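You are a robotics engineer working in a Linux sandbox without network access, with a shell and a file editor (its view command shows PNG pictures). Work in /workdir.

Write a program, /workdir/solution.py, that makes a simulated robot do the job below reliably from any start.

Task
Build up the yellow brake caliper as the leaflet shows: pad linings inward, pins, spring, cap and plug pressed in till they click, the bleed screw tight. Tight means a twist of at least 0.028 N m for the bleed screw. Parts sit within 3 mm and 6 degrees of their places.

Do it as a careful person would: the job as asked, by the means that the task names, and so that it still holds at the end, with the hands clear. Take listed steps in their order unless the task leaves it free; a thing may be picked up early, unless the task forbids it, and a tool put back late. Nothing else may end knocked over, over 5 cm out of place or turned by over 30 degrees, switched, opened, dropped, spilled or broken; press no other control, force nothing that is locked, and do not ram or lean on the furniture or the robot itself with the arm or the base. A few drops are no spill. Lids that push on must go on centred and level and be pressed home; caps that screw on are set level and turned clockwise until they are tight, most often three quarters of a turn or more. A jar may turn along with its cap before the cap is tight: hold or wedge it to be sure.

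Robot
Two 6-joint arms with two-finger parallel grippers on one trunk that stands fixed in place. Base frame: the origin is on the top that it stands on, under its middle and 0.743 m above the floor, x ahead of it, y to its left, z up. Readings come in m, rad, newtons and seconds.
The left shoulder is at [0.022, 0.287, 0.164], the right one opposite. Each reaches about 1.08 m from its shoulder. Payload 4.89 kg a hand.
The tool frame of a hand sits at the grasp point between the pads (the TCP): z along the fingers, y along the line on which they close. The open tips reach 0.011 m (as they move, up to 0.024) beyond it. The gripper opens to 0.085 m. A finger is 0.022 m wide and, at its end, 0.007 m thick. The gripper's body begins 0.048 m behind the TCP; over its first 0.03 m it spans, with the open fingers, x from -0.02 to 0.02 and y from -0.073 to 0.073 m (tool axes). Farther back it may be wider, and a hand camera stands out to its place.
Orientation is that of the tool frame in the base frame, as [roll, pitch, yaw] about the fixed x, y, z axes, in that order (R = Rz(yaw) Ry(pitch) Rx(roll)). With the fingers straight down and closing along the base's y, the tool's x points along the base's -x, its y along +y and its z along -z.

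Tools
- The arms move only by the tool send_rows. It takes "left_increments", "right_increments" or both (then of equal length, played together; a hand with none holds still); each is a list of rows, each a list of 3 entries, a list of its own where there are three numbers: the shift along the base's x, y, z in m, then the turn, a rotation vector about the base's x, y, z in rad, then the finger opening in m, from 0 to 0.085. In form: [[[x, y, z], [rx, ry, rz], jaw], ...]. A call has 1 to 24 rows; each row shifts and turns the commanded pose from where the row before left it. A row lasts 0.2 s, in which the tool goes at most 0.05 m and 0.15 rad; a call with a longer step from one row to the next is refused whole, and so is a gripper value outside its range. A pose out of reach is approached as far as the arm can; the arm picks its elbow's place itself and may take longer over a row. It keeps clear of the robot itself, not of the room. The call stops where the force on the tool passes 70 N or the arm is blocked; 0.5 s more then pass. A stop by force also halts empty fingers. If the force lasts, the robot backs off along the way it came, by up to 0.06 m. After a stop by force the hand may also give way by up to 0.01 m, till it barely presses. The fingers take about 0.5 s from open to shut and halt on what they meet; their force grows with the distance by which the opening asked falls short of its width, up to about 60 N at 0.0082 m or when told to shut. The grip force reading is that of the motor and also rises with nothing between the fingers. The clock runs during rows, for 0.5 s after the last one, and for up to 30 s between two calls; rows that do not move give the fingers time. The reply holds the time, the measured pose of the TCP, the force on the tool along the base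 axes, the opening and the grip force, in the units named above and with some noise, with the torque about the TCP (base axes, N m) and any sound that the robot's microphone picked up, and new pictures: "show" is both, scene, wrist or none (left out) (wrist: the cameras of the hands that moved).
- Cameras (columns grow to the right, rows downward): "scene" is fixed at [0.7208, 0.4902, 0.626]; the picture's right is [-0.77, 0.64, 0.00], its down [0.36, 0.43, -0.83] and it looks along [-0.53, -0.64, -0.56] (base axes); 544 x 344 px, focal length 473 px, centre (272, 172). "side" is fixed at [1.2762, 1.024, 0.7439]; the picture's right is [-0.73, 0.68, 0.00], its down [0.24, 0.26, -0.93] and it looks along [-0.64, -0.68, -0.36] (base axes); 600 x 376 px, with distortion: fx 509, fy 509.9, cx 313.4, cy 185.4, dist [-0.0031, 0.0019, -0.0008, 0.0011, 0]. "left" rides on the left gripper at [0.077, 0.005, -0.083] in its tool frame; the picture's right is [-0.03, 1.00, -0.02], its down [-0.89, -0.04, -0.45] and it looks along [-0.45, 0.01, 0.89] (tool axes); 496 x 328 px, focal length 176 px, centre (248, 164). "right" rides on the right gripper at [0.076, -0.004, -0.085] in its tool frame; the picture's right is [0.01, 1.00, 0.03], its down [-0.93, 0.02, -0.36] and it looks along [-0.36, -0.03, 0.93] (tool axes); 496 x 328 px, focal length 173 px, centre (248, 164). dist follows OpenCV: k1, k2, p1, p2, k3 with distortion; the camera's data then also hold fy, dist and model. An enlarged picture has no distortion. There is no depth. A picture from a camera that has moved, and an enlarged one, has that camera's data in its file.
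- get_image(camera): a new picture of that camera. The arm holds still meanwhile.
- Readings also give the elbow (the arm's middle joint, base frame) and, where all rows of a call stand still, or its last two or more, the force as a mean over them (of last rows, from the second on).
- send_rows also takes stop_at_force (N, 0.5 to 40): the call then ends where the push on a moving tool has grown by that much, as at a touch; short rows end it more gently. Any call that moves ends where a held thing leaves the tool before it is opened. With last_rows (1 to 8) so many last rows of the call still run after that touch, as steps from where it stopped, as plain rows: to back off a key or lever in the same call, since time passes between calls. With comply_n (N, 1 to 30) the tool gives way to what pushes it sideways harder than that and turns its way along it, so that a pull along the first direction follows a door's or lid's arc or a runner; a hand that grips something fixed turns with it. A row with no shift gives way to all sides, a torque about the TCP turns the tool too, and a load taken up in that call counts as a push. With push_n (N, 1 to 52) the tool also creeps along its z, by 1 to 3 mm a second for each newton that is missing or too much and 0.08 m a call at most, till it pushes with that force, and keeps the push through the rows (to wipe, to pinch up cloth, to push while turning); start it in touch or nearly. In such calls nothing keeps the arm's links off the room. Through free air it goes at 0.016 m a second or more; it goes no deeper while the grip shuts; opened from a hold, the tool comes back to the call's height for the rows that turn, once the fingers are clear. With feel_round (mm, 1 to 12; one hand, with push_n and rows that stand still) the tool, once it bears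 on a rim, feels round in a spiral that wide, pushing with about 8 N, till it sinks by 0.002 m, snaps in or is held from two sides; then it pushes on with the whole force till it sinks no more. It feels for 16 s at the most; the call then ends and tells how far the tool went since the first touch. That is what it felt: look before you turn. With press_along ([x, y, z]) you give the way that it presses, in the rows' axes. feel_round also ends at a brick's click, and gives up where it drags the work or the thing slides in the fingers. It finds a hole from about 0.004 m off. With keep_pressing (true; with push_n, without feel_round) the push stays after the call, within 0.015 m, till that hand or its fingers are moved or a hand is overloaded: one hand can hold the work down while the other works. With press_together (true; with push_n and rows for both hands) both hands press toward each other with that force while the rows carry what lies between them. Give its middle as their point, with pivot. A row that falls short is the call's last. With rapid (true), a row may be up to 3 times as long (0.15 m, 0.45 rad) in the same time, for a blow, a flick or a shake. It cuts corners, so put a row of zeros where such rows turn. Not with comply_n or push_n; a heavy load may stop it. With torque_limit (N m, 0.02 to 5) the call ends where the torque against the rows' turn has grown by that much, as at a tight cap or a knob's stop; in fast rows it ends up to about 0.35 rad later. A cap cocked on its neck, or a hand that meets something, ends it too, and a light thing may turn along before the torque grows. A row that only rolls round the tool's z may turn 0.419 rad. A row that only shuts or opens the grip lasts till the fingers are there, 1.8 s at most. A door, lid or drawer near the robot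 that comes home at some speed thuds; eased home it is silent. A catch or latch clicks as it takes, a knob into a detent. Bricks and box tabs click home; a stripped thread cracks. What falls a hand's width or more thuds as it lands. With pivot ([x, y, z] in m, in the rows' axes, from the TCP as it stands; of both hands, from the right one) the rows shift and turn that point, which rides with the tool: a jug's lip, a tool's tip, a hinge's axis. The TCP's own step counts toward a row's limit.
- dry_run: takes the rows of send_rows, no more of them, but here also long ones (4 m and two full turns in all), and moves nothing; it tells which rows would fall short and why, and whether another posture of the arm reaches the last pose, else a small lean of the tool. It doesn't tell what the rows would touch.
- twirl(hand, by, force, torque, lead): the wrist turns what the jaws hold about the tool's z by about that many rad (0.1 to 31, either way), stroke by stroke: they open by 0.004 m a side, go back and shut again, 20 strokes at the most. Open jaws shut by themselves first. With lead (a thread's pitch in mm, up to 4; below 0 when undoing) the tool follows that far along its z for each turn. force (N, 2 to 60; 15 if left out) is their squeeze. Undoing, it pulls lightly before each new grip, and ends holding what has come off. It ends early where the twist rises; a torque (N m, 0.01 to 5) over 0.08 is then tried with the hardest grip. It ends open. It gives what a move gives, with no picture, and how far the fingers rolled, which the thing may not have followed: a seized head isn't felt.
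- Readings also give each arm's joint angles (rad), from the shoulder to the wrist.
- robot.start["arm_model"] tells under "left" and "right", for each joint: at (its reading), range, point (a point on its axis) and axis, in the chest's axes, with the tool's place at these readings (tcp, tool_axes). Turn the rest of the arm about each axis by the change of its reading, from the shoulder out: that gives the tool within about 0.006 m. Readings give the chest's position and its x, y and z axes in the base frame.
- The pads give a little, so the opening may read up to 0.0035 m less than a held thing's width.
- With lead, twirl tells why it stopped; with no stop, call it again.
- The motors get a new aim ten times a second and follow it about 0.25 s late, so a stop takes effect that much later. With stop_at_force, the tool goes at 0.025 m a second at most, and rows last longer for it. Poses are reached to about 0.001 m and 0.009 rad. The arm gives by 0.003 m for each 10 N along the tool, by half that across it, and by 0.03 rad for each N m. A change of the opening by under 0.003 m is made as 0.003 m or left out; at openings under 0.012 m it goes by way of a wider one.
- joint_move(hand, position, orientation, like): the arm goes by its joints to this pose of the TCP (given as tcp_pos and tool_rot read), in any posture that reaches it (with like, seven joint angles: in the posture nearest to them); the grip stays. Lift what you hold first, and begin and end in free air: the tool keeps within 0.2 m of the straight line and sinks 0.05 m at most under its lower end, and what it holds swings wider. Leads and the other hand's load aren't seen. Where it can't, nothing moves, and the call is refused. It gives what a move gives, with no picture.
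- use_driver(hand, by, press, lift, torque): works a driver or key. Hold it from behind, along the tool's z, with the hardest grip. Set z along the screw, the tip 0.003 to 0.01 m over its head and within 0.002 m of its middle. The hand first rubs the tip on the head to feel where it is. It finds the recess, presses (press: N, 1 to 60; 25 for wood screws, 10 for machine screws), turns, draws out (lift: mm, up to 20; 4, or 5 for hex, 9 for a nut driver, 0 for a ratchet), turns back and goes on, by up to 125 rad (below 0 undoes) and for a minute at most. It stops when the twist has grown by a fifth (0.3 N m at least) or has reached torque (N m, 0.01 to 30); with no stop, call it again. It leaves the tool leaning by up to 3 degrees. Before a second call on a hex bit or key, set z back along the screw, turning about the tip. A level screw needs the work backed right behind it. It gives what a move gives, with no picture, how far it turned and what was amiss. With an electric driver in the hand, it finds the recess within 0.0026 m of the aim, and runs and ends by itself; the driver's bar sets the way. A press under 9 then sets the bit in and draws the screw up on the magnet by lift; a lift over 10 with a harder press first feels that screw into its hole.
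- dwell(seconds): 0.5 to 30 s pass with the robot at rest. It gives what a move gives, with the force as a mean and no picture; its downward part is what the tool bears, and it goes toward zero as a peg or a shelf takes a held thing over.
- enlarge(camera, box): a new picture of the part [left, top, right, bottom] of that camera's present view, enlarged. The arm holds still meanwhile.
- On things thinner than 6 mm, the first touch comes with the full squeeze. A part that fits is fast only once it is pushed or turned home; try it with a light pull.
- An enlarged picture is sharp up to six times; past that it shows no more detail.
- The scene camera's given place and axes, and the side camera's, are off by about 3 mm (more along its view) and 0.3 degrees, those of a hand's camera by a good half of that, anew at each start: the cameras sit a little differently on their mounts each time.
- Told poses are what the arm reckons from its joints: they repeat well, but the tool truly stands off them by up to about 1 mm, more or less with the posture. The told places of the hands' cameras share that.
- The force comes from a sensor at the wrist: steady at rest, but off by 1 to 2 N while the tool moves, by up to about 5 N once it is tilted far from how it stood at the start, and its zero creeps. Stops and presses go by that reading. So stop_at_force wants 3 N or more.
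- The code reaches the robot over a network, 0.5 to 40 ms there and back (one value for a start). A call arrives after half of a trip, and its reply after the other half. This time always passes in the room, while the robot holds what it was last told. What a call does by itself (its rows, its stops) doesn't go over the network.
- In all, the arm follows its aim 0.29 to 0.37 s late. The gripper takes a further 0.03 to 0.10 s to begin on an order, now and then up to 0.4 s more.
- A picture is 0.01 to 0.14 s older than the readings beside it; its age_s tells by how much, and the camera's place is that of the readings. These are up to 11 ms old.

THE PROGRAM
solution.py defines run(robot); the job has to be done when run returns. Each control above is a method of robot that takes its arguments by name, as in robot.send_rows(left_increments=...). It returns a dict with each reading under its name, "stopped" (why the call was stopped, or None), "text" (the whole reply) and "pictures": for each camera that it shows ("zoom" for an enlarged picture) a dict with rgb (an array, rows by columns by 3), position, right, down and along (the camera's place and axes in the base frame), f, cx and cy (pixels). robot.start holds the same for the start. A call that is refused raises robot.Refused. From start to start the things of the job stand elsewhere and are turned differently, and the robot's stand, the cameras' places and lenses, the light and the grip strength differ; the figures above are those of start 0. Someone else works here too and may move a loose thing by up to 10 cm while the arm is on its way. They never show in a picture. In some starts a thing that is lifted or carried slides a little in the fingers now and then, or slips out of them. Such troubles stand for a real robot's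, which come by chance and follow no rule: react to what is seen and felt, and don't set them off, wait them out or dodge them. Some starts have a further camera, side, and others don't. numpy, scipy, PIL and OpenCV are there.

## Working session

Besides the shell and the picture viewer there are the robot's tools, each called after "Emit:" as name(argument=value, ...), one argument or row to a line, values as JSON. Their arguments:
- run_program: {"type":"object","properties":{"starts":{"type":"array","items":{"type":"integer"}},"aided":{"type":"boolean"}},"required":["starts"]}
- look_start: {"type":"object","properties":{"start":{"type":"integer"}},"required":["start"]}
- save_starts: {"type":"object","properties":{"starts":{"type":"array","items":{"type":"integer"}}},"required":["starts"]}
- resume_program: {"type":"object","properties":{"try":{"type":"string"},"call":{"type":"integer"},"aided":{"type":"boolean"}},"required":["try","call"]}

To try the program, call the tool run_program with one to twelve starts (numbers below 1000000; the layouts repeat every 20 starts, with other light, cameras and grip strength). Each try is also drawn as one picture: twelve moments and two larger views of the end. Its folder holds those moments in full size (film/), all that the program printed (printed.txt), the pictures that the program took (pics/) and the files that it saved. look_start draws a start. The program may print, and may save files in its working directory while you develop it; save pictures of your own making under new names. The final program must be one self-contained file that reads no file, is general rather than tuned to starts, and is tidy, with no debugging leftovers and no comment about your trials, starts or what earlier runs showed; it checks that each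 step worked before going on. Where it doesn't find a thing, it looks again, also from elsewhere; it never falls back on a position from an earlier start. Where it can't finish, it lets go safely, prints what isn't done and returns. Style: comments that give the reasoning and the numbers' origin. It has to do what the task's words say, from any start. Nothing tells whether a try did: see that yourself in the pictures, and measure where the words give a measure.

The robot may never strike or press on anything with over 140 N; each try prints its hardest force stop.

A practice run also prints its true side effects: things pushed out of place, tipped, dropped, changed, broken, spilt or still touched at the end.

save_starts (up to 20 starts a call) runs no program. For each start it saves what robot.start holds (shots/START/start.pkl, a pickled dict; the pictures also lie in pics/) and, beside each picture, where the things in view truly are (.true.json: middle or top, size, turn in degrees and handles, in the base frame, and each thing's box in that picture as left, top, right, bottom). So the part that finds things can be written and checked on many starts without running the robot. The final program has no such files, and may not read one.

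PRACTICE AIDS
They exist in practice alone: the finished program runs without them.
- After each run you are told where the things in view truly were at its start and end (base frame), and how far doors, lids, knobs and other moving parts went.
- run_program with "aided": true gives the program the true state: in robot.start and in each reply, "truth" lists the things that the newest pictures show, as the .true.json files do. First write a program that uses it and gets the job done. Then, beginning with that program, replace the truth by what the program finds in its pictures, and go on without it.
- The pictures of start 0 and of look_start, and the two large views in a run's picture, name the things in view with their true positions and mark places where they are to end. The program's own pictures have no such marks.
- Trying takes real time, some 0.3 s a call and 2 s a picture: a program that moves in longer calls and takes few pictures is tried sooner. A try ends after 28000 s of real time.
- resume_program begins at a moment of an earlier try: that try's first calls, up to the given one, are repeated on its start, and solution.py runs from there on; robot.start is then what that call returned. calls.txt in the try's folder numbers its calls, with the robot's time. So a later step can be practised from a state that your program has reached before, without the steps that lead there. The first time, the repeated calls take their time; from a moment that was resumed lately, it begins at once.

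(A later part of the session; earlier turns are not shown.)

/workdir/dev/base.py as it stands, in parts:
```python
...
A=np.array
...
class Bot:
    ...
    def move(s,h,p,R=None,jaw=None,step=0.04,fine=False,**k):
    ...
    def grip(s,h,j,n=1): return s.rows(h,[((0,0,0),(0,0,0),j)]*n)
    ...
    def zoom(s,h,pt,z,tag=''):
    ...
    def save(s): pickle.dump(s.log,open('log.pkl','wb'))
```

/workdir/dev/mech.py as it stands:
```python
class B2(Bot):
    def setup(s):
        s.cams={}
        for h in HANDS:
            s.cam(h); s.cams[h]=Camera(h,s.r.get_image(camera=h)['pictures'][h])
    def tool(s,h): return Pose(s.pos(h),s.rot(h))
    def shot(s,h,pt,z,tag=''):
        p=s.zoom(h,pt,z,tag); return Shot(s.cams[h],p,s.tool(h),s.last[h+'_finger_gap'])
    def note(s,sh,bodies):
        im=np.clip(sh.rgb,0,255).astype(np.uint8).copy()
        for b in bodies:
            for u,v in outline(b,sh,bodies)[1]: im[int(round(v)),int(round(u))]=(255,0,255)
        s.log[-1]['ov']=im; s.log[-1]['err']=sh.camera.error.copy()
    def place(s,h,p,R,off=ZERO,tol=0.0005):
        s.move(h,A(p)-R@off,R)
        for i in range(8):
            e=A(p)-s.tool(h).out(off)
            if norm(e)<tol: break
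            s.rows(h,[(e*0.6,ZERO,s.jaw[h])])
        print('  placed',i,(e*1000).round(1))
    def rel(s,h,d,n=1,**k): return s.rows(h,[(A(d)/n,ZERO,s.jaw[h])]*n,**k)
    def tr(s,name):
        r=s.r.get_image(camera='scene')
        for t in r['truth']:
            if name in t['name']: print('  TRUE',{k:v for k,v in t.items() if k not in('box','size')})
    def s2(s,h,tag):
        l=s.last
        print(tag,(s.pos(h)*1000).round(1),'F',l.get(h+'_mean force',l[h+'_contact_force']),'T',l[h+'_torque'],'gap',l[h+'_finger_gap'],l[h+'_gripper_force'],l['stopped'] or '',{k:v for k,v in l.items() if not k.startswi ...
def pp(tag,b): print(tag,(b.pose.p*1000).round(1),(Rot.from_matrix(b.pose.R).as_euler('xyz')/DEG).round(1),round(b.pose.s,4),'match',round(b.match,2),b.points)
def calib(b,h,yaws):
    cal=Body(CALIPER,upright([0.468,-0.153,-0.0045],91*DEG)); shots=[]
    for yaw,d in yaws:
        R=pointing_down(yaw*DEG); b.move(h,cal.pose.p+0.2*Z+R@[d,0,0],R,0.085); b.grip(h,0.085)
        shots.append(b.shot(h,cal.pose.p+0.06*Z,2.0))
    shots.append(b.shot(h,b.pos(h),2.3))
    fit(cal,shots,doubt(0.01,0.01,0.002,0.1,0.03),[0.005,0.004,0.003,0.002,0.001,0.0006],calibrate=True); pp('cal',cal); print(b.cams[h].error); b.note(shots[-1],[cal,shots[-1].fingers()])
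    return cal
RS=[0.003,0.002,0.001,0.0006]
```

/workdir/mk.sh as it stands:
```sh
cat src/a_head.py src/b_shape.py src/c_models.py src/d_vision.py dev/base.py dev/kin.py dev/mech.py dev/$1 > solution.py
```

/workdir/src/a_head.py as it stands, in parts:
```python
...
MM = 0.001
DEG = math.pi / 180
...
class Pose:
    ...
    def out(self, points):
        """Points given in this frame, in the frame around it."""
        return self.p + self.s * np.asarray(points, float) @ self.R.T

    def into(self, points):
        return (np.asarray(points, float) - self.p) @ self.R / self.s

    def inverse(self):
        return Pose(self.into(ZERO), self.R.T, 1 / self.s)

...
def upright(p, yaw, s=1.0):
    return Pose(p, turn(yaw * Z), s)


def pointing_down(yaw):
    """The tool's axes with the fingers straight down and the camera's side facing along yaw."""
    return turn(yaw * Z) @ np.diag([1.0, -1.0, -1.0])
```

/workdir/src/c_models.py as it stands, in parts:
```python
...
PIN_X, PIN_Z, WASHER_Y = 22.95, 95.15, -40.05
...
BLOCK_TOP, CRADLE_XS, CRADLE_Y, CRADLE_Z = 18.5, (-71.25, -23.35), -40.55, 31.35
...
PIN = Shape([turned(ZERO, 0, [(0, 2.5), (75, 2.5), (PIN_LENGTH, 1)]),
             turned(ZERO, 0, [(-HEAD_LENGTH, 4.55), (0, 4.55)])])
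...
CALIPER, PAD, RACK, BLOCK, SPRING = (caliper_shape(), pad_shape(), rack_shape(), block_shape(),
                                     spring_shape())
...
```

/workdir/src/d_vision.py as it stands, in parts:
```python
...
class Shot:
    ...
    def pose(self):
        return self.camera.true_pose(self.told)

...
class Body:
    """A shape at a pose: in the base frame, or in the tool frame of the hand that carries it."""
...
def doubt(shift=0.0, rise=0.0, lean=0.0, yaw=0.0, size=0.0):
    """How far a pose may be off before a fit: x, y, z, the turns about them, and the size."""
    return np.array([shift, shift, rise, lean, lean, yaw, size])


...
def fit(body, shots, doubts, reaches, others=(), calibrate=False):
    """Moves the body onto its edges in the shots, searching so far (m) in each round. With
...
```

```bash
cd /workdir && cat dev/base.py dev/kin.py dev/mech.py dev/e5.py dev/ut.py dev/sv.py mont.py
```

```text
import numpy as np, cv2, pickle, math, time
from scipy.spatial.transform import Rotation as Rot
np.set_printoptions(precision=4, suppress=True, linewidth=200)
A=np.array
def Rz(a): return Rot.from_rotvec([0,0,a]).as_matrix()
def down(yaw, tilt=0.0):
    # tool x points along yaw; tilt>0 leans the fingers toward tool +x
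    c,s=math.cos(yaw),math.sin(yaw)
    R=np.array([[c,s,0],[s,-c,0],[0,0,-1.]])
    return R@Rot.from_rotvec([0,tilt,0]).as_matrix()
class Bot:
    def __init__(s,robot):
        s.r=robot; s.last=robot.start; s.jaw={h:min(0.085,robot.start[h+'_finger_gap']) for h in('left','right')}; s.log=[]
    def upd(s,r):
        if 'left_tcp_pos' in r: s.last=r
        return r
    def pos(s,h): return A(s.last[h+'_tcp_pos'])
    def rot(s,h): return Rot.from_euler('xyz',s.last[h+'_tool_rot']).as_matrix()
    def rows(s,h,rows,**k):
        rows=[[list(map(float,a)),list(map(float,b)),float(j)] for a,b,j in rows]
        s.jaw[h]=rows[-1][2]
        return s.upd(s.r.send_rows(**{h+'_increments':rows},**k))
    def move(s,h,p,R=None,jaw=None,step=0.04,fine=False,**k):
        jaw=s.jaw[h] if jaw is None else jaw
        R=s.rot(h) if R is None else R
        d=A(p)-s.pos(h); w=Rot.from_matrix(R@s.rot(h).T).as_rotvec()
        n=max(1,int(np.ceil(max(np.linalg.norm(d)/step,np.linalg.norm(w)/0.14))))
        rows=[(d/n,w/n,jaw)]*n
        for i in range(0,n,24):
            r=s.rows(h,rows[i:i+24],**k)
            if r['stopped']: print('STOP',r['stopped']); return r
        if fine: return s.move(h,p,R,jaw)
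        return r
    def grip(s,h,j,n=1): return s.rows(h,[((0,0,0),(0,0,0),j)]*n)
    def st(s,h,tag=''):
        l=s.last
        print(tag,'t',l['clock'],'p',s.pos(h),'rot',l[h+'_tool_rot'],'F',l[h+'_contact_force'],'T',l[h+'_torque'],'gap',l[h+'_finger_gap'],'gf',l[h+'_gripper_force'],'stop',l['stopped'],{k:v for k,v in l.items() if not k.startswith(('left','right','chest')) and k not in('clock','text','stopped','pictures','truth','arm_model')})
    def cam(s,h):
        if not hasattr(s,'mount'): s.mount={}
        if h not in s.mount:
            p=s.r.get_image(camera=h)['pictures'][h]
            R=s.rot(h); C=np.stack([p['right'],p['down'],p['along']],1)
            s.mount[h]=(R.T@(p['position']-s.pos(h)),R.T@C,p['f'])
        t,C,f=s.mount[h]; R=s.rot(h)
        return s.pos(h)+R@t,R@C,f
    def pic(s,h,tag=''):
        r=s.r.get_image(camera=h); p=r['pictures'][h]; s.keep(h,p,tag,r); return p
    def keep(s,h,p,tag,r):
        q=dict(p); q['tag']=tag; q['cam']=h; q['read']={k:v for k,v in s.last.items() if k not in('pictures','text','truth')}; q['truth']=r.get('truth')
        s.log.append(q)
    def zoom(s,h,pt,z,tag=''):
        if h in('left','right'): c,C,f=s.cam(h); W,H,cx,cy=496,328,248,164
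        else:
            p=s.r.start['pictures'].get(h) if h in s.r.start.get('pictures',{}) else s.r.get_image(camera=h)['pictures'][h]
            c=p['position']; C=np.stack([p['right'],p['down'],p['along']],1); f=p['f']; H,W=p['rgb'].shape[:2]; cx,cy=p['cx'],p['cy']
        q=C.T@(A(pt)-c); u=cx+f*q[0]/q[2]; v=cy+f*q[1]/q[2]
        w,hh=W/z/2,H/z/2
        u=np.clip(u,w,W-w); v=np.clip(v,hh,H-hh)
        r=s.r.enlarge(camera=h,box=[float(u-w),float(v-hh),float(u+w),float(v+hh)]); p=r['pictures']['zoom']; s.keep(h,p,tag,r); return p
    def save(s): pickle.dump(s.log,open('log.pkl','wb'))
def fk(hand,q):
    j0,j1,j3,j4,j5,j6=q
    a=A([math.cos(j0),math.sin(j0),0]); l=A([-a[1],a[0],0]); z=A([0,0,1.])
    d=lambda t:math.sin(t)*a+math.cos(t)*z
    th=j1+j3-j4+math.pi/2; e=d(th); n=d(th+math.pi/2)
    w=A([0.06,-0.42,0.164])+0.425*d(j1)+0.392*d(j1+j3)+0.134*l+0.1*e
    tz=math.sin(j5)*n+math.cos(j5)*l
    tx=-e*math.cos(j6)+np.cross(tz,-e)*math.sin(j6)
    M=A([1,-1,1]) if hand=='left' else 1
    p=(w+0.242*tz)*M; tx=tx*M; tz=tz*M
    return p,np.stack([tx,np.cross(tz,tx),tz],1)
def joints(b,h): return np.delete(b.last[h+'_joint angles'],2)
def jmove(b,goals):
    q0={h:joints(b,h) for h in goals}
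    n=int(np.ceil(max(abs(A(goals[h])-q0[h]).max() for h in goals)/0.09))+1
    rows={}
    for h in goals:
        P=[fk(h,q0[h]+(A(goals[h])-q0[h])*t) for t in np.linspace(0,1,n+1)]
        rows[h]=[[list(map(float,P[i+1][0]-P[i][0])),list(map(float,Rot.from_matrix(P[i+1][1]@P[i][1].T).as_rotvec())),b.jaw[h]] for i in range(n)]
    for i in range(0,n,24):
        r=b.upd(b.r.send_rows(**{h+'_increments':rows[h][i:i+24] for h in goals}))
        if r['stopped']: print('STOP',r['stopped'])
class B2(Bot):
    def setup(s):
        s.cams={}
        for h in HANDS:
            s.cam(h); s.cams[h]=Camera(h,s.r.get_image(camera=h)['pictures'][h])
    def tool(s,h): return Pose(s.pos(h),s.rot(h))
    def shot(s,h,pt,z,tag=''):
        p=s.zoom(h,pt,z,tag); return Shot(s.cams[h],p,s.tool(h),s.last[h+'_finger_gap'])
    def note(s,sh,bodies):
        im=np.clip(sh.rgb,0,255).astype(np.uint8).copy()
        for b in bodies:
            for u,v in outline(b,sh,bodies)[1]: im[int(round(v)),int(round(u))]=(255,0,255)
        s.log[-1]['ov']=im; s.log[-1]['err']=sh.camera.error.copy()
    def place(s,h,p,R,off=ZERO,tol=0.0005):
        s.move(h,A(p)-R@off,R)
        for i in range(8):
            e=A(p)-s.tool(h).out(off)
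            if norm(e)<tol: break
            s.rows(h,[(e*0.6,ZERO,s.jaw[h])])
        print('  placed',i,(e*1000).round(1))
    def rel(s,h,d,n=1,**k): return s.rows(h,[(A(d)/n,ZERO,s.jaw[h])]*n,**k)
    def tr(s,name):
        r=s.r.get_image(camera='scene')
        for t in r['truth']:
            if name in t['name']: print('  TRUE',{k:v for k,v in t.items() if k not in('box','size')})
    def s2(s,h,tag):
        l=s.last
        print(tag,(s.pos(h)*1000).round(1),'F',l.get(h+'_mean force',l[h+'_contact_force']),'T',l[h+'_torque'],'gap',l[h+'_finger_gap'],l[h+'_gripper_force'],l['stopped'] or '',{k:v for k,v in l.items() if not k.startswith(('left_','right_','chest')) and 'joints allow' not in k and k not in('clock','text','stopped','pictures','truth','arm_model')} or '')
def pp(tag,b): print(tag,(b.pose.p*1000).round(1),(Rot.from_matrix(b.pose.R).as_euler('xyz')/DEG).round(1),round(b.pose.s,4),'match',round(b.match,2),b.points)
def calib(b,h,yaws):
    cal=Body(CALIPER,upright([0.468,-0.153,-0.0045],91*DEG)); shots=[]
    for yaw,d in yaws:
        R=pointing_down(yaw*DEG); b.move(h,cal.pose.p+0.2*Z+R@[d,0,0],R,0.085); b.grip(h,0.085)
        shots.append(b.shot(h,cal.pose.p+0.06*Z,2.0))
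    shots.append(b.shot(h,b.pos(h),2.3))
    fit(cal,shots,doubt(0.01,0.01,0.002,0.1,0.03),[0.005,0.004,0.003,0.002,0.001,0.0006],calibrate=True); pp('cal',cal); print(b.cams[h].error); b.note(shots[-1],[cal,shots[-1].fingers()])
    return cal
RS=[0.003,0.002,0.001,0.0006]
def run(robot):
    b=B2(robot); b.setup(); h='right'
    b.move('left',[0.5,0.35,0.35]); b.move(h,[0.46,-0.25,0.33])
    cal=calib(b,h,[(120,0),(200,-0.06),(290,0)])
    rack=Body(RACK,upright([0.4255,-0.3752,-0.0045],127.2*DEG))
    pads=[Body(PAD,rack.pose@Pose(MM*A([0,s*33.4+4.77,83.9]))) for s in(-1,1)]
    for pad,side in zip(pads,(1,-1)):
        R=pointing_down(pad.pose.yaw)
        b.move(h,pad.pose.p+0.12*Z,R,0.03); b.move(h,pad.pose.p+0.06*Z,R,0.03)
        sh=b.shot(h,pad.pose.p-0.02*Z,3); fit(pad,[sh],doubt(0.003,0.001,0.01,0.05),RS,[rack]+pads); pp('pad',pad); b.note(sh,[pad,rack])
        b.place(h,pad.pose.p+0.008*Z,R); b.grip(h,0.0); b.s2(h,'gripped')
        held=Body(PAD,b.tool(h).inverse()@pad.pose,h); pp('exp',held)
        b.rel(h,0.03*Z,3); b.s2(h,'lift'); b.rel(h,0.09*Z,3)
        seat=cal.pose@upright(MM*A([0,side*(18.6+4.77),104.5]),0 if side>0 else math.pi)
        T=seat@held.pose.inverse()
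        if side<0: b.move(h,(b.pos(h)+T.p+0.085*Z)/2,pointing_down(200*DEG))
        b.move(h,T.p+0.085*Z,T.R)
        sh=b.shot(h,b.pos(h)-0.05*Z,2.2)
        fit(held,[sh],A([0.003,0.0005,0.003,0.02,0.1,0.01,0]),RS); pp('held',held)
        fit(cal,[sh],doubt(0.001,0.001,0,0.005),RS[1:],[held]); pp('cal',cal); b.note(sh,[held,cal])
        seat=cal.pose@upright(MM*A([0,side*(18.6+4.77),104.5]),0 if side>0 else math.pi)
        T=seat@held.pose.inverse(); foot=A([0,0,-0.0716])
        b.place(h,seat.out(foot)+0.072*Z,T.R,held.pose.out(foot))
        for i in range(8):
            r=b.rel(h,-0.01*Z,3,stop_at_force=8); b.s2(h,'down')
            if r['stopped']: break
        print('top',cal.pose.into(b.tool(h).out(held.pose.p))*1000)
        b.grip(h,0.014); b.s2(h,'open'); b.rel(h,0.06*Z,4); b.grip(h,0.085)
        pad.pose=seat; sh=b.shot(h,seat.p,3); fit(pad,[sh],doubt(0.003,0.003,0.03,0.05),RS,[cal]); pp('pad',Body(PAD,cal.pose.inverse()@pad.pose)); print(pad.match); b.note(sh,[pad,cal])
        b.tr('caliper pad'); b.zoom('scene',seat.p,5)
        b.move(h,b.pos(h)+0.03*Z,pointing_down(200*DEG))
    b.move(h,[0.4,-0.45,0.3],pointing_down(200*DEG))
    b.save()
import numpy as np, cv2, pickle, json, glob, sys
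sys.path.insert(0,'/workdir')
from mont import mont
np.set_printoptions(precision=4, suppress=True, linewidth=200)
def load(f):
    p=json.load(open(f[:-4]+'.json')); p={k:(np.array(v) if isinstance(v,list) else v) for k,v in p.items()}
    p['rgb']=cv2.imread(f)[...,::-1].copy(); return p
def ray(p,u,v):
    d=p['along']+p['right']*(u-p['cx'])/p['f']+p['down']*(v-p['cy'])/p['f']; return d/np.linalg.norm(d)
def hit(p,u,v,z):
    d=ray(p,u,v); return p['position']+d*(z-p['position'][2])/d[2]
def lastrun(n=1): return sorted(glob.glob('/workdir/runs/*'),key=lambda d:int(d.split('/')[-1].split('_')[0]))[-n]
def show(pics,cols=3,scale=1.0,out='/workdir/v/m.png'):
    ims=[]
    for i,p in enumerate(pics):
        im=(p['rgb'] if isinstance(p,dict) else p)[...,::-1].copy()
        if isinstance(p,dict): cv2.putText(im,f"{p.get('i',i)} {p.get('tag','')}",(2,12),0,0.45,(0,255,0),1)
        ims.append(im)
    mont(ims,out=out,cols=cols,scale=scale)
def log(d=None):
    L=pickle.load(open((d or lastrun())+'/log.pkl','rb'))
    for i,p in enumerate(L): p['i']=i
    return L
from ut import *
L=log(); P=[{**p,'rgb':p.get('ov',p['rgb'])} for p in L if 'ov' in p or p['cam'] in('scene','side') or p['tag']]
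show(P,cols=int(sys.argv[1]) if len(sys.argv)>1 else 3)
import sys,cv2,numpy as np
def mont(files,out='v/m.png',cols=3,scale=1.0,label=True):
    ims=[cv2.imread(f) if isinstance(f,str) else f for f in files]
    h=max(i.shape[0] for i in ims); w=max(i.shape[1] for i in ims)
    cells=[]
    for f,i in zip(files,ims):
        c=np.zeros((h,w,3),np.uint8); c[:i.shape[0],:i.shape[1]]=i
        if scale!=1: c=cv2.resize(c,None,fx=scale,fy=scale,interpolation=cv2.INTER_AREA if scale<1 else cv2.INTER_CUBIC)
        if label and isinstance(f,str):
            p=f.split('/'); t=(p[1].split('_')[-1]+' ' if len(p)>2 else '')+p[-1][:-4]
            cv2.putText(c,t,(2,12),0,0.4,(0,255,0),1)
        cells.append(c)
    while len(cells)%cols: cells.append(np.zeros_like(cells[0]))
    cv2.imwrite(out,np.vstack([np.hstack(cells[r:r+cols]) for r in range(0,len(cells),cols)]))
if __name__=='__main__':
    mont(sys.argv[3:],cols=int(sys.argv[1]),scale=float(sys.argv[2]))
```

View /workdir/runs/009_start2/film.png

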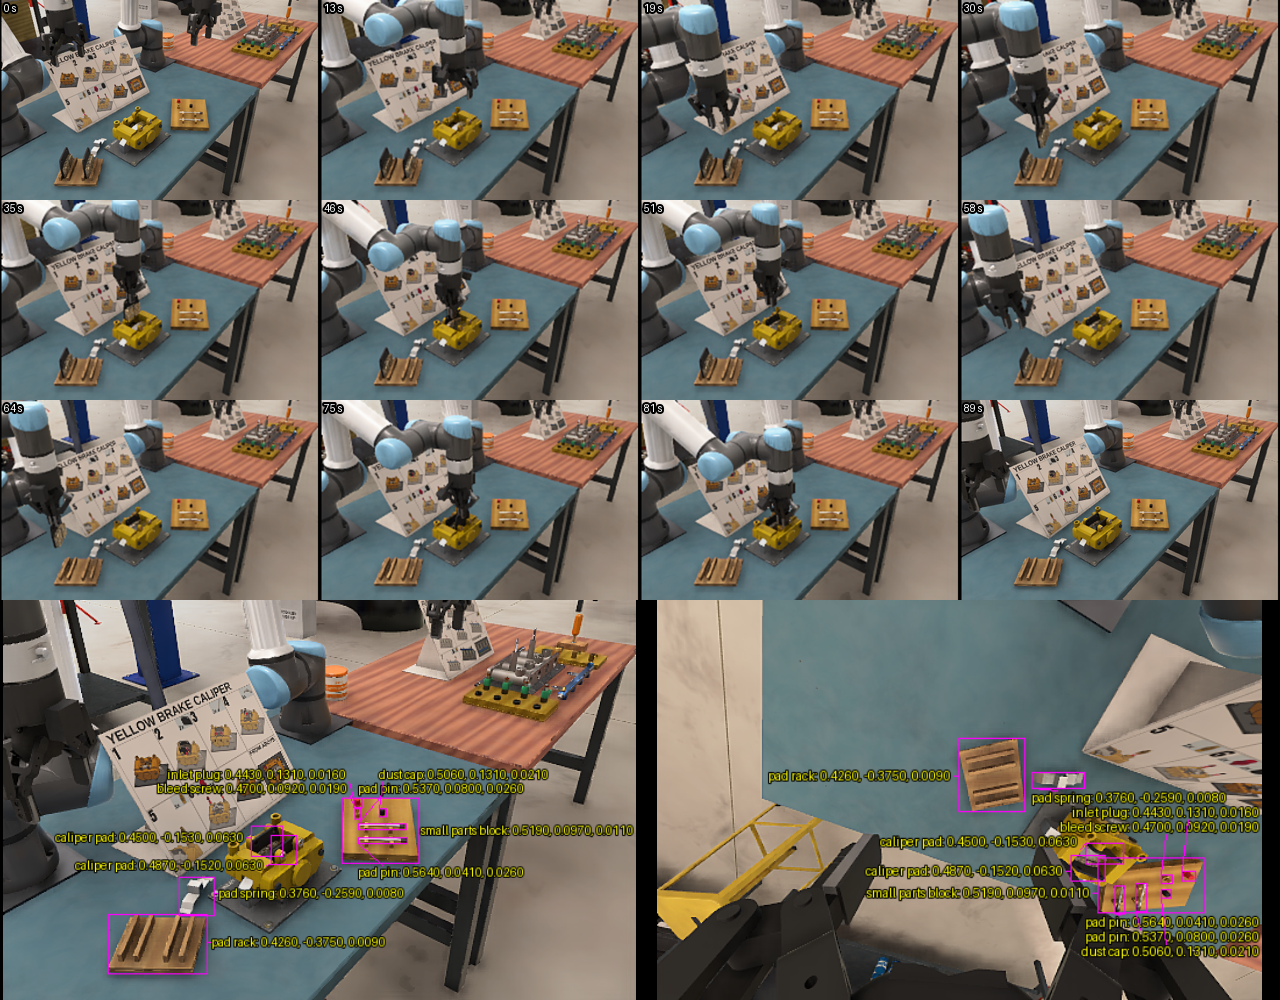

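```bash
cd /workdir && cat runs/009_start2/printed.txt | tail -40; tail -5 runs/009_start2/calls.txt; cat shots/2/pics/*scene.true.json 2>/dev/null | head -c 3000; ls shots/2 shots/2/pics v
```

```text
lift [ 448.8 -357.9  118. ] F [-0.2, -0.3, -2.2] T [0.04, -0.02, 0.01] gap 0.0047 93.2  
held [-0.1  0.2  9.1] [179.8   0.6  -0.4] 1.0 match 0.69 276
cal [ 468.5 -153.1   -4.2] [-0.   0.  91.1] 0.9975 match 0.76 1197
  placed 7 [ 0.6 -0.1 -0.6]
down [ 445.3 -152.6  170.9] F [-0.1, -0.4, -2.6] T [0.06, 0.0, 0.02] gap 0.0047 93.7  
down [ 445.3 -152.7  161.1] F [-0.4, -0.3, -2.7] T [0.05, -0.05, 0.01] gap 0.0047 93.7  
down [ 445.2 -152.9  151. ] F [-0.3, -0.9, -2.3] T [0.12, -0.03, 0.02] gap 0.0047 94.2  
down [ 445.4 -152.8  141.5] F [0.0, -0.5, -2.2] T [0.08, 0.0, 0.02] gap 0.0047 94.2  
down [ 445.1 -153.   131.3] F [-0.5, 0.0, -2.5] T [0.0, -0.06, 0.03] gap 0.0047 93.1  
down [ 445.2 -153.   121.7] F [-0.4, -0.1, -2.7] T [0.01, -0.07, 0.01] gap 0.0047 93.5  
down [ 445.  -153.   111.8] F [-0.2, -0.4, -2.2] T [0.06, -0.02, 0.02] gap 0.0047 93.7  
down [ 445.2 -152.8  107.4] F [-0.2, -0.3, -2.4] T [0.05, -0.02, 0.02] gap 0.0047 93.6 stopped in row 3 (right hand): the force on the tool changed by as much as was asked; the commanded pose now lies on the row's line, as far along as the tool got {'stopped in row 3 (right hand)': "the force on the tool changed by as much as was asked; the commanded pose now lies on the row's line, as far along as the tool got"}
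top [  0.558   23.1225 102.7685]
open [ 445.2 -152.8  107.3] F [-0.14, -0.54, -0.24] T [0.09, -0.02, 0.02] gap 0.014 0.1  
pad [  1.3  23.1 104.5] [ 0.4 -0.3 -0.3] 1.0 match 0.0 0
0.8232569585243861
  TRUE {'name': 'caliper pad', 'centre': [0.45, -0.153, 0.063], 'yaw': 91.0, 'tilt': 0, 'foot_top_z': [0.027, 0.099]}
  TRUE {'name': 'caliper pad', 'centre': [0.399, -0.395, 0.044], 'yaw': 127.0, 'tilt': 0, 'foot_top_z': [0.008, 0.08]}
pad [ 395.3 -398.4   79.6] [ -0.   -0.  127.1] 1.0 match 0.73 371
  placed 0 [ 0.1 -0.3 -0.1]
gripped [ 395.  -398.    87.8] F [-0.5, -0.04, 0.62] T [0.08, 0.02, 0.01] gap 0.0047 93.2  
exp [-0.5  0.   8.2] [179.9   0.1   0.1] 1.0 match 0.0 0
lift [ 394.6 -398.1  117.7] F [-0.1, -0.2, -3.0] T [0.04, 0.0, 0.0] gap 0.0047 93.5  
held [-0.2 -0.1  8.1] [180.    0.5   0.2] 1.0 match 0.75 273
cal [ 468.4 -152.7   -3.9] [-0.   0.  91.1] 0.9975 match 0.68 1434
  placed 1 [-0.  -0.3 -0.1]
down [ 492.1 -152.9  170.6] F [-0.4, -0.6, -2.6] T [0.1, -0.05, 0.01] gap 0.0047 93.2  
down [ 492.1 -152.8  161.1] F [-0.2, -0.7, -2.3] T [0.09, 0.03, 0.01] gap 0.0047 94.1  
down [ 492.2 -152.3  150.3] F [-1.5, -0.6, -2.5] T [0.03, 0.04, -0.02] gap 0.0047 93.9  
down [ 492.  -152.1  141.1] F [-0.9, -0.8, -2.5] T [0.11, -0.02, 0.0] gap 0.0047 93.9  
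down [ 491.9 -152.5  130.6] F [-1.1, -0.3, -1.9] T [0.03, 0.0, -0.01] gap 0.0047 93.7  
down [ 492.  -152.4  120.7] F [0.1, -0.7, -2.8] T [0.11, 0.03, 0.01] gap 0.0047 93.9  
down [ 492.  -153.2  111.3] F [-2.4, -0.4, -2.4] T [0.02, 0.02, -0.05] gap 0.0047 93.5  
down [ 491.9 -152.8  107.1] F [-0.5, -0.6, -2.8] T [0.09, -0.05, 0.02] gap 0.0047 93.6 stopped in row 3 (right hand): the force on the tool changed by as much as was asked; the commanded pose now lies on the row's line, as far along as the tool got {'stopped in row 3 (right hand)': "the force on the tool changed by as much as was asked; the commanded pose now lies on the row's line, as far along as the tool got"}
top [ -0.3454 -23.6962 103.1718]
open [ 491.9 -152.8  107.1] F [-0.17, -0.4, -0.67] T [0.06, -0.02, 0.02] gap 0.014 0.1  
pad [ -1.8 -23.2 106.6] [  -1.3   -0.7 -179.6] 1.0 match 0.0 0
0.8264632494009416
  TRUE {'name': 'caliper pad', 'centre': [0.45, -0.153, 0.063], 'yaw': 91.0, 'tilt': 0, 'foot_top_z': [0.027, 0.099]}
  TRUE {'name': 'caliper pad', 'centre': [0.487, -0.152, 0.063], 'yaw': -89.0, 'tilt': 0, 'foot_top_z': [0.027, 0.099]}
79 83.8 s enlarge
80 83.8 s get_image
81 83.8 s enlarge
82 86.2 s send_rows
83 88.6 s send_rows
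{"time_s": 0.0, "things": [{"name": "caliper pad", "centre": [0.452, -0.355, 0.044], "size": [0.072, 0.014, 0.071], "yaw": 127.0, "tilt": 0, "foot_top_z": [0.008, 0.08], "box": [139, 253, 160, 308]}, {"name": "caliper pad", "centre": [0.399, -0.395, 0.044], "size": [0.072, 0.014, 0.071], "yaw": 127.0, "tilt": 0, "foot_top_z": [0.008, 0.08], "box": [99, 253, 124, 307]}, {"name": "pad pin", "centre": [0.564, 0.041, 0.026], "size": [0.01, 0.01, 0.091], "yaw": 125.0, "tilt": 90, "foot_top_z": [0.021, 0.032], "box": [305, 204, 347, 209]}, {"name": "pad pin", "centre": [0.537, 0.08, 0.026], "size": [0.01, 0.01, 0.091], "yaw": 125.0, "tilt": 90, "foot_top_z": [0.021, 0.032], "box": [305, 192, 346, 197]}, {"name": "pad spring", "centre": [0.376, -0.259, 0.008], "size": [0.096, 0.021, 0.026], "yaw": 113.0, "tilt": 0, "foot_top_z": [-0.005, 0.021], "box": [153, 238, 181, 271]}, {"name": "bleed screw", "centre": [0.47, 0.092, 0.019], "size": [0.012, 0.01, 0.03], "yaw": 55.0, "tilt": 0, "foot_top_z": [0.003, 0.034], "box": [302, 179, 307, 188]}, {"name": "dust cap", "centre": [0.506, 0.131, 0.021], "size": [0.013, 0.013, 0.014], "yaw": 46.0, "tilt": 0, "foot_top_z": [0.014, 0.028], "box": [323, 179, 329, 186]}, {"name": "inlet plug", "centre": [0.443, 0.131, 0.016], "size": [0.017, 0.017, 0.023], "yaw": 153.0, "tilt": 0, "foot_top_z": [0.005, 0.027], "box": [301, 170, 308, 178]}, {"name": "small parts block", "centre": [0.519, 0.097, 0.011], "size": [0.2, 0.143, 0.032], "yaw": 125.0, "tilt": 0, "foot_top_z": [-0.005, 0.027], "box": [291, 170, 357, 226]}, {"name": "leaflet", "centre": [0.175, -0.053, 0.12], "size": [0.395, 0.181, 0.25], "yaw": 88.0, "tilt": 0, "foot_top_z": [-0.005, 0.245], "box": [72, 59, 254, 229]}, {"name": "pad rack", "centre": [0.426, -0.375, 0.009], "size": [0.105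, 0.124, 0.029], "yaw": 127.0, "tilt": 0, "foot_top_z": [-0.005, 0.024], "box": [90, 271, 175, 321]}]}shots/2:
pics
start.pkl

shots/2/pics:
000_left.json
000_left.png
000_left.true.json
000_right.json
000_right.png
000_right.true.json
000_scene.json
000_scene.png
000_scene.true.json
000_side.json
000_side.png
000_side.true.json

v:
m.png
m1.png
```

```bash
cd /workdir && cat > dev/e6.py <<'E'
def run(robot):
    b=B2(robot); b.setup(); h='left'
    b.move(h,[0.52,0.1,0.33])
    cal=calib(b,h,[(80,0),(150,-0.06),(250,0)])
    block=Body(BLOCK,upright([0.519,0.097,-0.0045],125*DEG))
    pins=[Body(PIN,block.pose@upright(MM*A([x,CRADLE_Y,CRADLE_Z]),math.pi/2)) for x in CRADLE_XS]
    pads=[Body(PAD,cal.pose@upright(MM*A([0,side*23.3,103.3]),0 if side>0 else math.pi)) for side in(1,-1)]
    for pin,side in zip(pins,(1,-1)):
        R=pointing_down(pin.pose.yaw)
        at=lambda:pin.pose.out([-0.0115,0,0])+(0.0243-0.008)*Z
        b.move(h,at()+0.14*Z,R,0.025); b.move(h,at()+0.05*Z,R,0.025)
        sh=b.shot(h,pin.pose.out([0.03,0,0]),1.5)
        fit(block,[sh],doubt(0.003,0.001,0,0.05),RS,pins); pp('block',block)
        fit(pin,[sh],doubt(0.003,0.0005,0.0,0.05),RS,[block]); pp('pin',pin); b.note(sh,[pin,block])
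        b.place(h,at(),R); b.grip(h,0.0); b.s2(h,'gripped')
        held=Body(PIN,b.tool(h).inverse()@pin.pose,h); pp('exp',held)
        b.rel(h,0.03*Z,3); b.s2(h,'lift'); b.rel(h,0.11*Z,3)
        seat=lambda:cal.pose@upright(MM*A([side*PIN_X,WASHER_Y,PIN_Z]),math.pi/2)
        way=seat().R[:,0]
        T=seat()@held.pose.inverse()
        b.move(h,T.p-0.087*way+0.05*Z,T.R); b.move(h,T.p-0.087*way,T.R)
        sh=b.shot(h,seat().p-0.025*way,1.5)
        fit(held,[sh],A([0.003,0.0005,0.003,0.0,0.05,0.02,0]),RS); pp('held',held)
        fit(cal,[sh],doubt(0.001,0.001,0,0.005),RS[1:],[held]+pads); pp('cal',cal); b.note(sh,[held,cal]+pads)
        T=seat()@held.pose.inverse(); tip=A([0.08,0,0])
        b.place(h,seat().p-0.004*way,T.R,held.pose.out(tip))
        b.zoom('scene',seat().p,6); b.zoom('side',seat().p,6)
        for i in range(20):
            r=b.rel(h,0.005*way,2,stop_at_force=15 if i<15 else 35); b.s2(h,'in %.1f'%(cal.pose.into(b.tool(h).out(held.pose.p))[1]*1000-WASHER_Y))
            if r['stopped']: break
        print(r['text'])
        b.zoom('scene',seat().p,6); b.zoom(h,seat().p+0.03*way,2,'in')
        b.grip(h,0.02); b.s2(h,'open'); b.rel(h,0.06*Z,4)
        pin.pose=seat(); sh=b.shot(h,seat().p+0.03*way,2.5); fit(pin,[sh],doubt(0.003,0.0,0.0,0.0),RS,[cal]+pads); pp('pin',Body(PIN,cal.pose.inverse()@pin.pose)); print(pin.match); b.note(sh,[pin,cal]+pads)
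        b.tr('pad pin')
    b.move(h,[0.5,0.2,0.3],pointing_down(180*DEG))
    b.save()
E
sed -i "s/l\['stopped'\] or ''/'STOP' if l['stopped'] else ''/; s/and 'joints allow' not in k/and 'joints allow' not in k and not k.startswith('stopped')/" dev/mech.py; sh mk.sh e6.py
```

```text
(no output)
```

Emit:
resume_program(
  try="009_start2",
  call=83,
  aided=true,
)

```text
start 2: the program ran to its end; ended at 184 s after 112 calls; force stops 0; side effects: none; picture: runs/010_start2/film.png
truly, at the start (base frame, m): caliper pad middle [0.452, -0.355, 0.044], turned 127.0 degrees; caliper pad middle [0.399, -0.395, 0.044], turned 127.0 degrees; pad pin middle [0.564, 0.041, 0.026], turned 125.0 degrees; pad pin middle [0.537, 0.08, 0.026], turned 125.0 degrees; pad spring middle [0.376, -0.259, 0.008], turned 113.0 degrees; bleed screw middle [0.47, 0.092, 0.019], turned 55.0 degrees; dust cap middle [0.506, 0.131, 0.021], turned 46.0 degrees; inlet plug middle [0.443, 0.131, 0.016], turned 153.0 degrees; small parts block middle [0.519, 0.097, 0.011], turned 125.0 degrees; leaflet middle [0.175, -0.053, 0.12], turned 88.0 degrees; pad rack middle [0.426, -0.375, 0.009], turned 127.0 degrees
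truly, at the end (base frame, m): caliper pad middle [0.45, -0.153, 0.063], turned 91.0 degrees; caliper pad middle [0.487, -0.152, 0.063], turned -89.0 degrees; pad pin middle [0.474, -0.129, 0.09], turned 91.0 degrees; pad pin middle [0.475, -0.175, 0.09], turned 91.0 degrees; pad spring middle [0.376, -0.259, 0.008], turned 113.0 degrees; bleed screw middle [0.47, 0.092, 0.019], turned 55.0 degrees; dust cap middle [0.506, 0.131, 0.021], turned 46.0 degrees; inlet plug middle [0.443, 0.131, 0.016], turned 153.0 degrees; pad rack middle [0.426, -0.375, 0.009], turned 127.0 degrees; small parts block middle [0.519, 0.097, 0.011], turned 125.0 degrees
 
in -49.0 [ 569.  -173.5  107.2] F [0.7, 0.7, -2.2] T [0.06, -0.01, -0.06] gap 0.0092 94.9  
in -43.9 [ 563.9 -173.2  106.9] F [2.1, 1.9, -2.3] T [0.07, -0.04, -0.16] gap 0.0092 95.9  
in -39.1 [ 559.  -173.4  107.2] F [2.9, 2.3, -2.8] T [0.01, -0.09, -0.17] gap 0.0092 95.3  
in -34.8 [ 554.7 -173.3  107.3] F [4.4, 1.8, -1.8] T [0.1, -0.11, -0.19] gap 0.0092 95.3  
in -29.7 [ 549.6 -173.6  107.5] F [4.6, 2.6, -2.7] T [0.01, -0.1, -0.16] gap 0.0092 95.5  
in -24.9 [ 544.8 -173.3  107.4] F [4.3, 1.7, -1.8] T [-0.02, -0.12, -0.09] gap 0.0092 95.7  
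in -19.5 [ 539.4 -173.5  107.4] F [4.6, 0.8, -1.2] T [0.05, -0.04, -0.05] gap 0.0092 95.8  
in -15.1 [ 535.  -173.5  107.2] F [4.5, 0.9, -2.0] T [0.08, -0.09, -0.07] gap 0.0092 96.2  
in -9.5 [ 529.4 -173.5  107.4] F [4.4, 0.7, -2.5] T [0.01, -0.11, -0.04] gap 0.0092 95.7  
in -5.4 [ 525.3 -173.8  107.5] F [4.7, 1.0, -2.1] T [0.1, -0.03, -0.05] gap 0.0092 95.3  
in 0.0 [ 519.9 -174.   107.3] F [4.8, 1.2, -1.7] T [0.01, -0.06, -0.06] gap 0.0092 96.1  {'heard': 'snap'}
in 0.0 [ 519.8 -173.9  107.5] F [21.1, -2.2, -4.1] T [-0.12, -0.07, -0.08] gap 0.0092 95.8  
in 0.1 [ 519.7 -173.8  107.7] F [32.9, -5.0, -6.4] T [-0.19, -0.09, -0.11] gap 0.0092 95.4  
in 0.0 [ 519.6 -173.7  107.8] F [48.1, -7.9, -9.3] T [-0.23, -0.18, -0.19] gap 0.0092 96.1  
clock: 177.9
left_tcp_pos: [0.5196, -0.1737, 0.1078]
left_tool_rot: [-3.123, 0.014, -3.105]
left_contact_force: [48.1, -7.9, -9.3]
left_torque: [-0.23, -0.18, -0.19]
left_finger_gap: 0.0092
left_gripper_force: 96.1
left_joint angles: [0.731, 0.684, 0.0, 1.267, 1.976, 1.567, 0.768]
left_elbow: [0.2552, 0.235, 0.4928]
right_tcp_pos: [0.4001, -0.4501, 0.299]
right_tool_rot: [3.138, -0.002, -2.787]
right_contact_force: [0.1, -0.1, 0.2]
right_torque: [0.01, 0.03, 0.01]
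right_finger_gap: 0.0853
right_gripper_force: 0.1
right_joint angles: [-0.492, -0.429, 0.0, 2.023, 1.59, 1.571, -0.846]
right_elbow: [-0.093, -0.3301, 0.55]
left joints allow a turn about the tool's z of: [3.84, -2.269]
chest position: [-0.0, -0.0, 0.1641]
chest axes: [[1.0, 0.0, -0.0002], [0.0, 1.0, 0.0001], [0.0002, -0.0001, 1.0]]
open [ 519.4 -173.7  108. ] F [0.97, 0.31, -0.36] T [-0.02, 0.12, 0.02] gap 0.0205 0.1  
pin [-22.8 -40.6  95.1] [-0.  0. 90.] 1.0 match 0.0 0
0.7704103786584943
  TRUE {'name': 'pad pin', 'centre': [0.474, -0.129, 0.09], 'yaw': 91.0, 'tilt': 90, 'foot_top_z': [0.084, 0.096]}
  TRUE {'name': 'pad pin', 'centre': [0.475, -0.175, 0.09], 'yaw': 91.0, 'tilt': 90, 'foot_top_z': [0.084, 0.096]}
```

```bash
cd /workdir && grep -v '^left_\|^right_\|^chest\|^clock' runs/010_start2/printed.txt | cut -c1-150 | head -62; cd dev && python3 sv.py 3
```

```text
cal [ 467.8 -152.6   -4.8] [-0. -0. 91.] 0.9996 match 0.6 5895
[-0.0011 -0.0009 -0.0027  0.0008  0.0004 -0.0006]
block [519.   96.2  -4.4] [ -0.    0.  124.4] 1.0 match 0.7 468
pin [592.5  60.2  26.8] [   0.    -0.  -145.9] 1.0 match 0.79 107
  placed 7 [-0.   0.8  0.4]
gripped [602.   67.3  43.9] F [0.15, 0.11, -0.09] T [-0.01, -0.02, 0.0] gap 0.0092 95.2  
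exp [11.8 -0.5 17.1] [-179.9   -0.     0.7] 1.0 match 0.0 0
lift [602.   67.3  73.8] F [0.2, 0.2, -1.1] T [-0.04, 0.03, 0.0] gap 0.0092 96.2  
held [12.6 -0.4 17.6] [-179.9   -0.2    0.8] 1.0 match 0.56 148
cal [ 467.9 -152.7   -4.6] [-0. -0. 91.] 0.9996 match 0.55 921
  placed 3 [ 0.1 -0.1 -0.4]
in -78.6 [ 598.6 -127.3  108.6] F [0.4, 0.4, 0.1] T [-0.05, 0.06, 0.02] gap 0.0092 95.3  
in -74.1 [ 594.1 -126.6  108.2] F [0.7, 0.3, -0.3] T [-0.02, 0.06, 0.0] gap 0.0092 95.7  
in -69.3 [ 589.2 -126.6  108.3] F [0.7, 0.5, -2.5] T [0.08, -0.06, -0.05] gap 0.0092 95.9  
in -64.1 [ 584.  -126.8  108.5] F [1.2, 0.7, -1.6] T [0.03, -0.01, -0.06] gap 0.0092 95.8  
in -59.6 [ 579.5 -127.2  108.4] F [1.3, 1.5, -2.8] T [0.04, -0.08, -0.11] gap 0.0092 96.2  
in -54.5 [ 574.5 -127.3  108.5] F [1.4, 1.6, -1.8] T [0.0, -0.06, -0.11] gap 0.0092 95.1  
in -48.9 [ 568.9 -127.1  108.5] F [0.6, 0.0, -1.3] T [0.03, 0.04, 0.01] gap 0.0092 96.2  
in -45.0 [ 564.9 -126.6  108. ] F [3.7, 0.4, -1.4] T [-0.02, 0.04, 0.01] gap 0.0092 96.3  
in -39.6 [ 559.5 -126.8  108.1] F [1.3, -0.3, -2.9] T [-0.02, -0.17, 0.06] gap 0.0092 95.6  
in -36.5 [ 556.4 -126.9  108.2] F [7.5, 0.4, -2.4] T [0.02, -0.15, -0.01] gap 0.0092 95.7  
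in -30.0 [ 550.  -127.1  107.9] F [3.6, 0.0, -1.7] T [0.0, -0.13, 0.02] gap 0.0092 96.1  
in -25.2 [ 545.1 -127.1  108.1] F [4.4, -0.8, -2.1] T [0.04, -0.11, 0.03] gap 0.0092 96.3  
in -20.4 [ 540.3 -127.4  108.1] F [4.2, -0.9, -2.9] T [0.0, -0.15, 0.05] gap 0.0092 96.0  
in -14.9 [ 534.8 -127.5  108.1] F [5.7, -2.0, -3.4] T [-0.03, -0.13, 0.04] gap 0.0092 95.4  
in -10.0 [ 529.9 -127.7  108.3] F [5.3, -1.9, -4.0] T [-0.04, -0.19, -0.01] gap 0.0092 95.9  
in -5.6 [ 525.5 -127.9  108.2] F [6.0, -3.4, -4.5] T [0.01, -0.2, 0.03] gap 0.0092 96.0  
in -1.3 [ 521.2 -127.8  108. ] F [7.6, -4.6, -5.5] T [-0.17, -0.18, 0.04] gap 0.0092 95.4  
in 0.5 [ 519.4 -127.8  108.3] F [17.9, -5.1, -7.1] T [-0.08, -0.12, -0.04] gap 0.0092 95.5  {'heard': 'snap'}
in 0.5 [ 519.3 -127.8  108.5] F [31.5, -8.5, -7.1] T [-0.16, -0.07, -0.09] gap 0.0092 95.9  
in 0.6 [ 519.  -127.7  108.6] F [45.4, -10.9, -8.8] T [-0.19, -0.35, -0.06] gap 0.0092 95.3  
left joints allow a turn about the tool's z of: [3.665, -2.269]
open [ 519.2 -127.8  108.6] F [0.91, -0.29, -0.84] T [0.0, 0.09, 0.0] gap 0.0205 0.0  
pin [ 23.  -40.   95.1] [ 0. -0. 90.] 1.0 match 0.0 0
0.5632076554677703
  TRUE {'name': 'pad pin', 'centre': [0.474, -0.129, 0.09], 'yaw': 91.0, 'tilt': 90, 'foot_top_z': [0.084, 0.096]}
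  TRUE {'name': 'pad pin', 'centre': [0.537, 0.08, 0.026], 'yaw': 125.0, 'tilt': 90, 'foot_top_z': [0.021, 0.032]}
block [518.6  96.1  -5.3] [ -0.    0.  124.5] 1.0 match 0.71 544
pin [564.5  99.   26.8] [   0.     0.  -145.8] 1.0 match 0.76 110
  placed 1 [-0.3  0.2 -0.3]
gripped [574.3 105.3  43.4] F [0.11, 0.4, -0.03] T [-0.05, -0.02, 0.01] gap 0.0092 95.9  
exp [11.6  0.7 16.6] [179.6   0.    1.1] 1.0 match 0.0 0
lift [574.4 105.3  73.5] F [-0.4, 0.1, -0.9] T [0.0, -0.07, -0.01] gap 0.0092 95.7  
held [11.8  0.5 17.1] [179.6  -0.4   1.2] 1.0 match 0.63 146
cal [ 467.6 -152.8   -4.6] [-0. -0. 91.] 0.9996 match 0.56 902
  placed 0 [ 0.3  0.2 -0.1]
in -78.7 [ 598.6 -173.8  107.5] F [0.9, 0.5, -0.1] T [-0.05, 0.13, 0.02] gap 0.0092 96.0  
in -73.8 [ 593.7 -173.4  107.1] F [2.3, 1.9, -1.9] T [0.0, -0.04, -0.12] gap 0.0092 95.7  
in -68.3 [ 588.2 -173.4  107.5] F [1.7, 2.2, -2.1] T [0.02, 0.0, -0.15] gap 0.0092 95.8  
in -63.0 [ 583.  -173.5  106.9] F [0.2, 1.1, -2.0] T [0.03, -0.03, -0.09] gap 0.0092 94.9  
in -58.9 [ 578.8 -173.3  107.3] F [0.8, 0.6, -1.8] T [0.09, -0.07, -0.08] gap 0.0092 95.6  
in -54.3 [ 574.3 -173.9  107.3] F [1.4, 2.1, -2.4] T [-0.02, -0.04, -0.13] gap 0.0092 95.3  
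in -49.0 [ 569.  -173.5  107.2] F [0.7, 0.7, -2.2] T [0.06, -0.01, -0.06] gap 0.0092 94.9  
in -43.9 [ 563.9 -173.2  106.9] F [2.1, 1.9, -2.3] T [0.07, -0.04, -0.16] gap 0.0092 95.9  
in -39.1 [ 559.  -173.4  107.2] F [2.9, 2.3, -2.8] T [0.01, -0.09, -0.17] gap 0.0092 95.3  
in -34.8 [ 554.7 -173.3  107.3] F [4.4, 1.8, -1.8] T [0.1, -0.11, -0.19] gap 0.0092 95.3  
in -29.7 [ 549.6 -173.6  107.5] F [4.6, 2.6, -2.7] T [0.01, -0.1, -0.16] gap 0.0092 95.5  
in -24.9 [ 544.8 -173.3  107.4] F [4.3, 1.7, -1.8] T [-0.02, -0.12, -0.09] gap 0.0092 95.7  
in -19.5 [ 539.4 -173.5  107.4] F [4.6, 0.8, -1.2] T [0.05, -0.04, -0.05] gap 0.0092 95.8  
in -15.1 [ 535.  -173.5  107.2] F [4.5, 0.9, -2.0] T [0.08, -0.09, -0.07] gap 0.0092 96.2  
in -9.5 [ 529.4 -173.5  107.4] F [4.4, 0.7, -2.5] T [0.01, -0.11, -0.04] gap 0.0092 95.7  
in -5.4 [ 525.3 -173.8  107.5] F [4.7, 1.0, -2.1] T [0.1, -0.03, -0.05] gap 0.0092 95.3  
```

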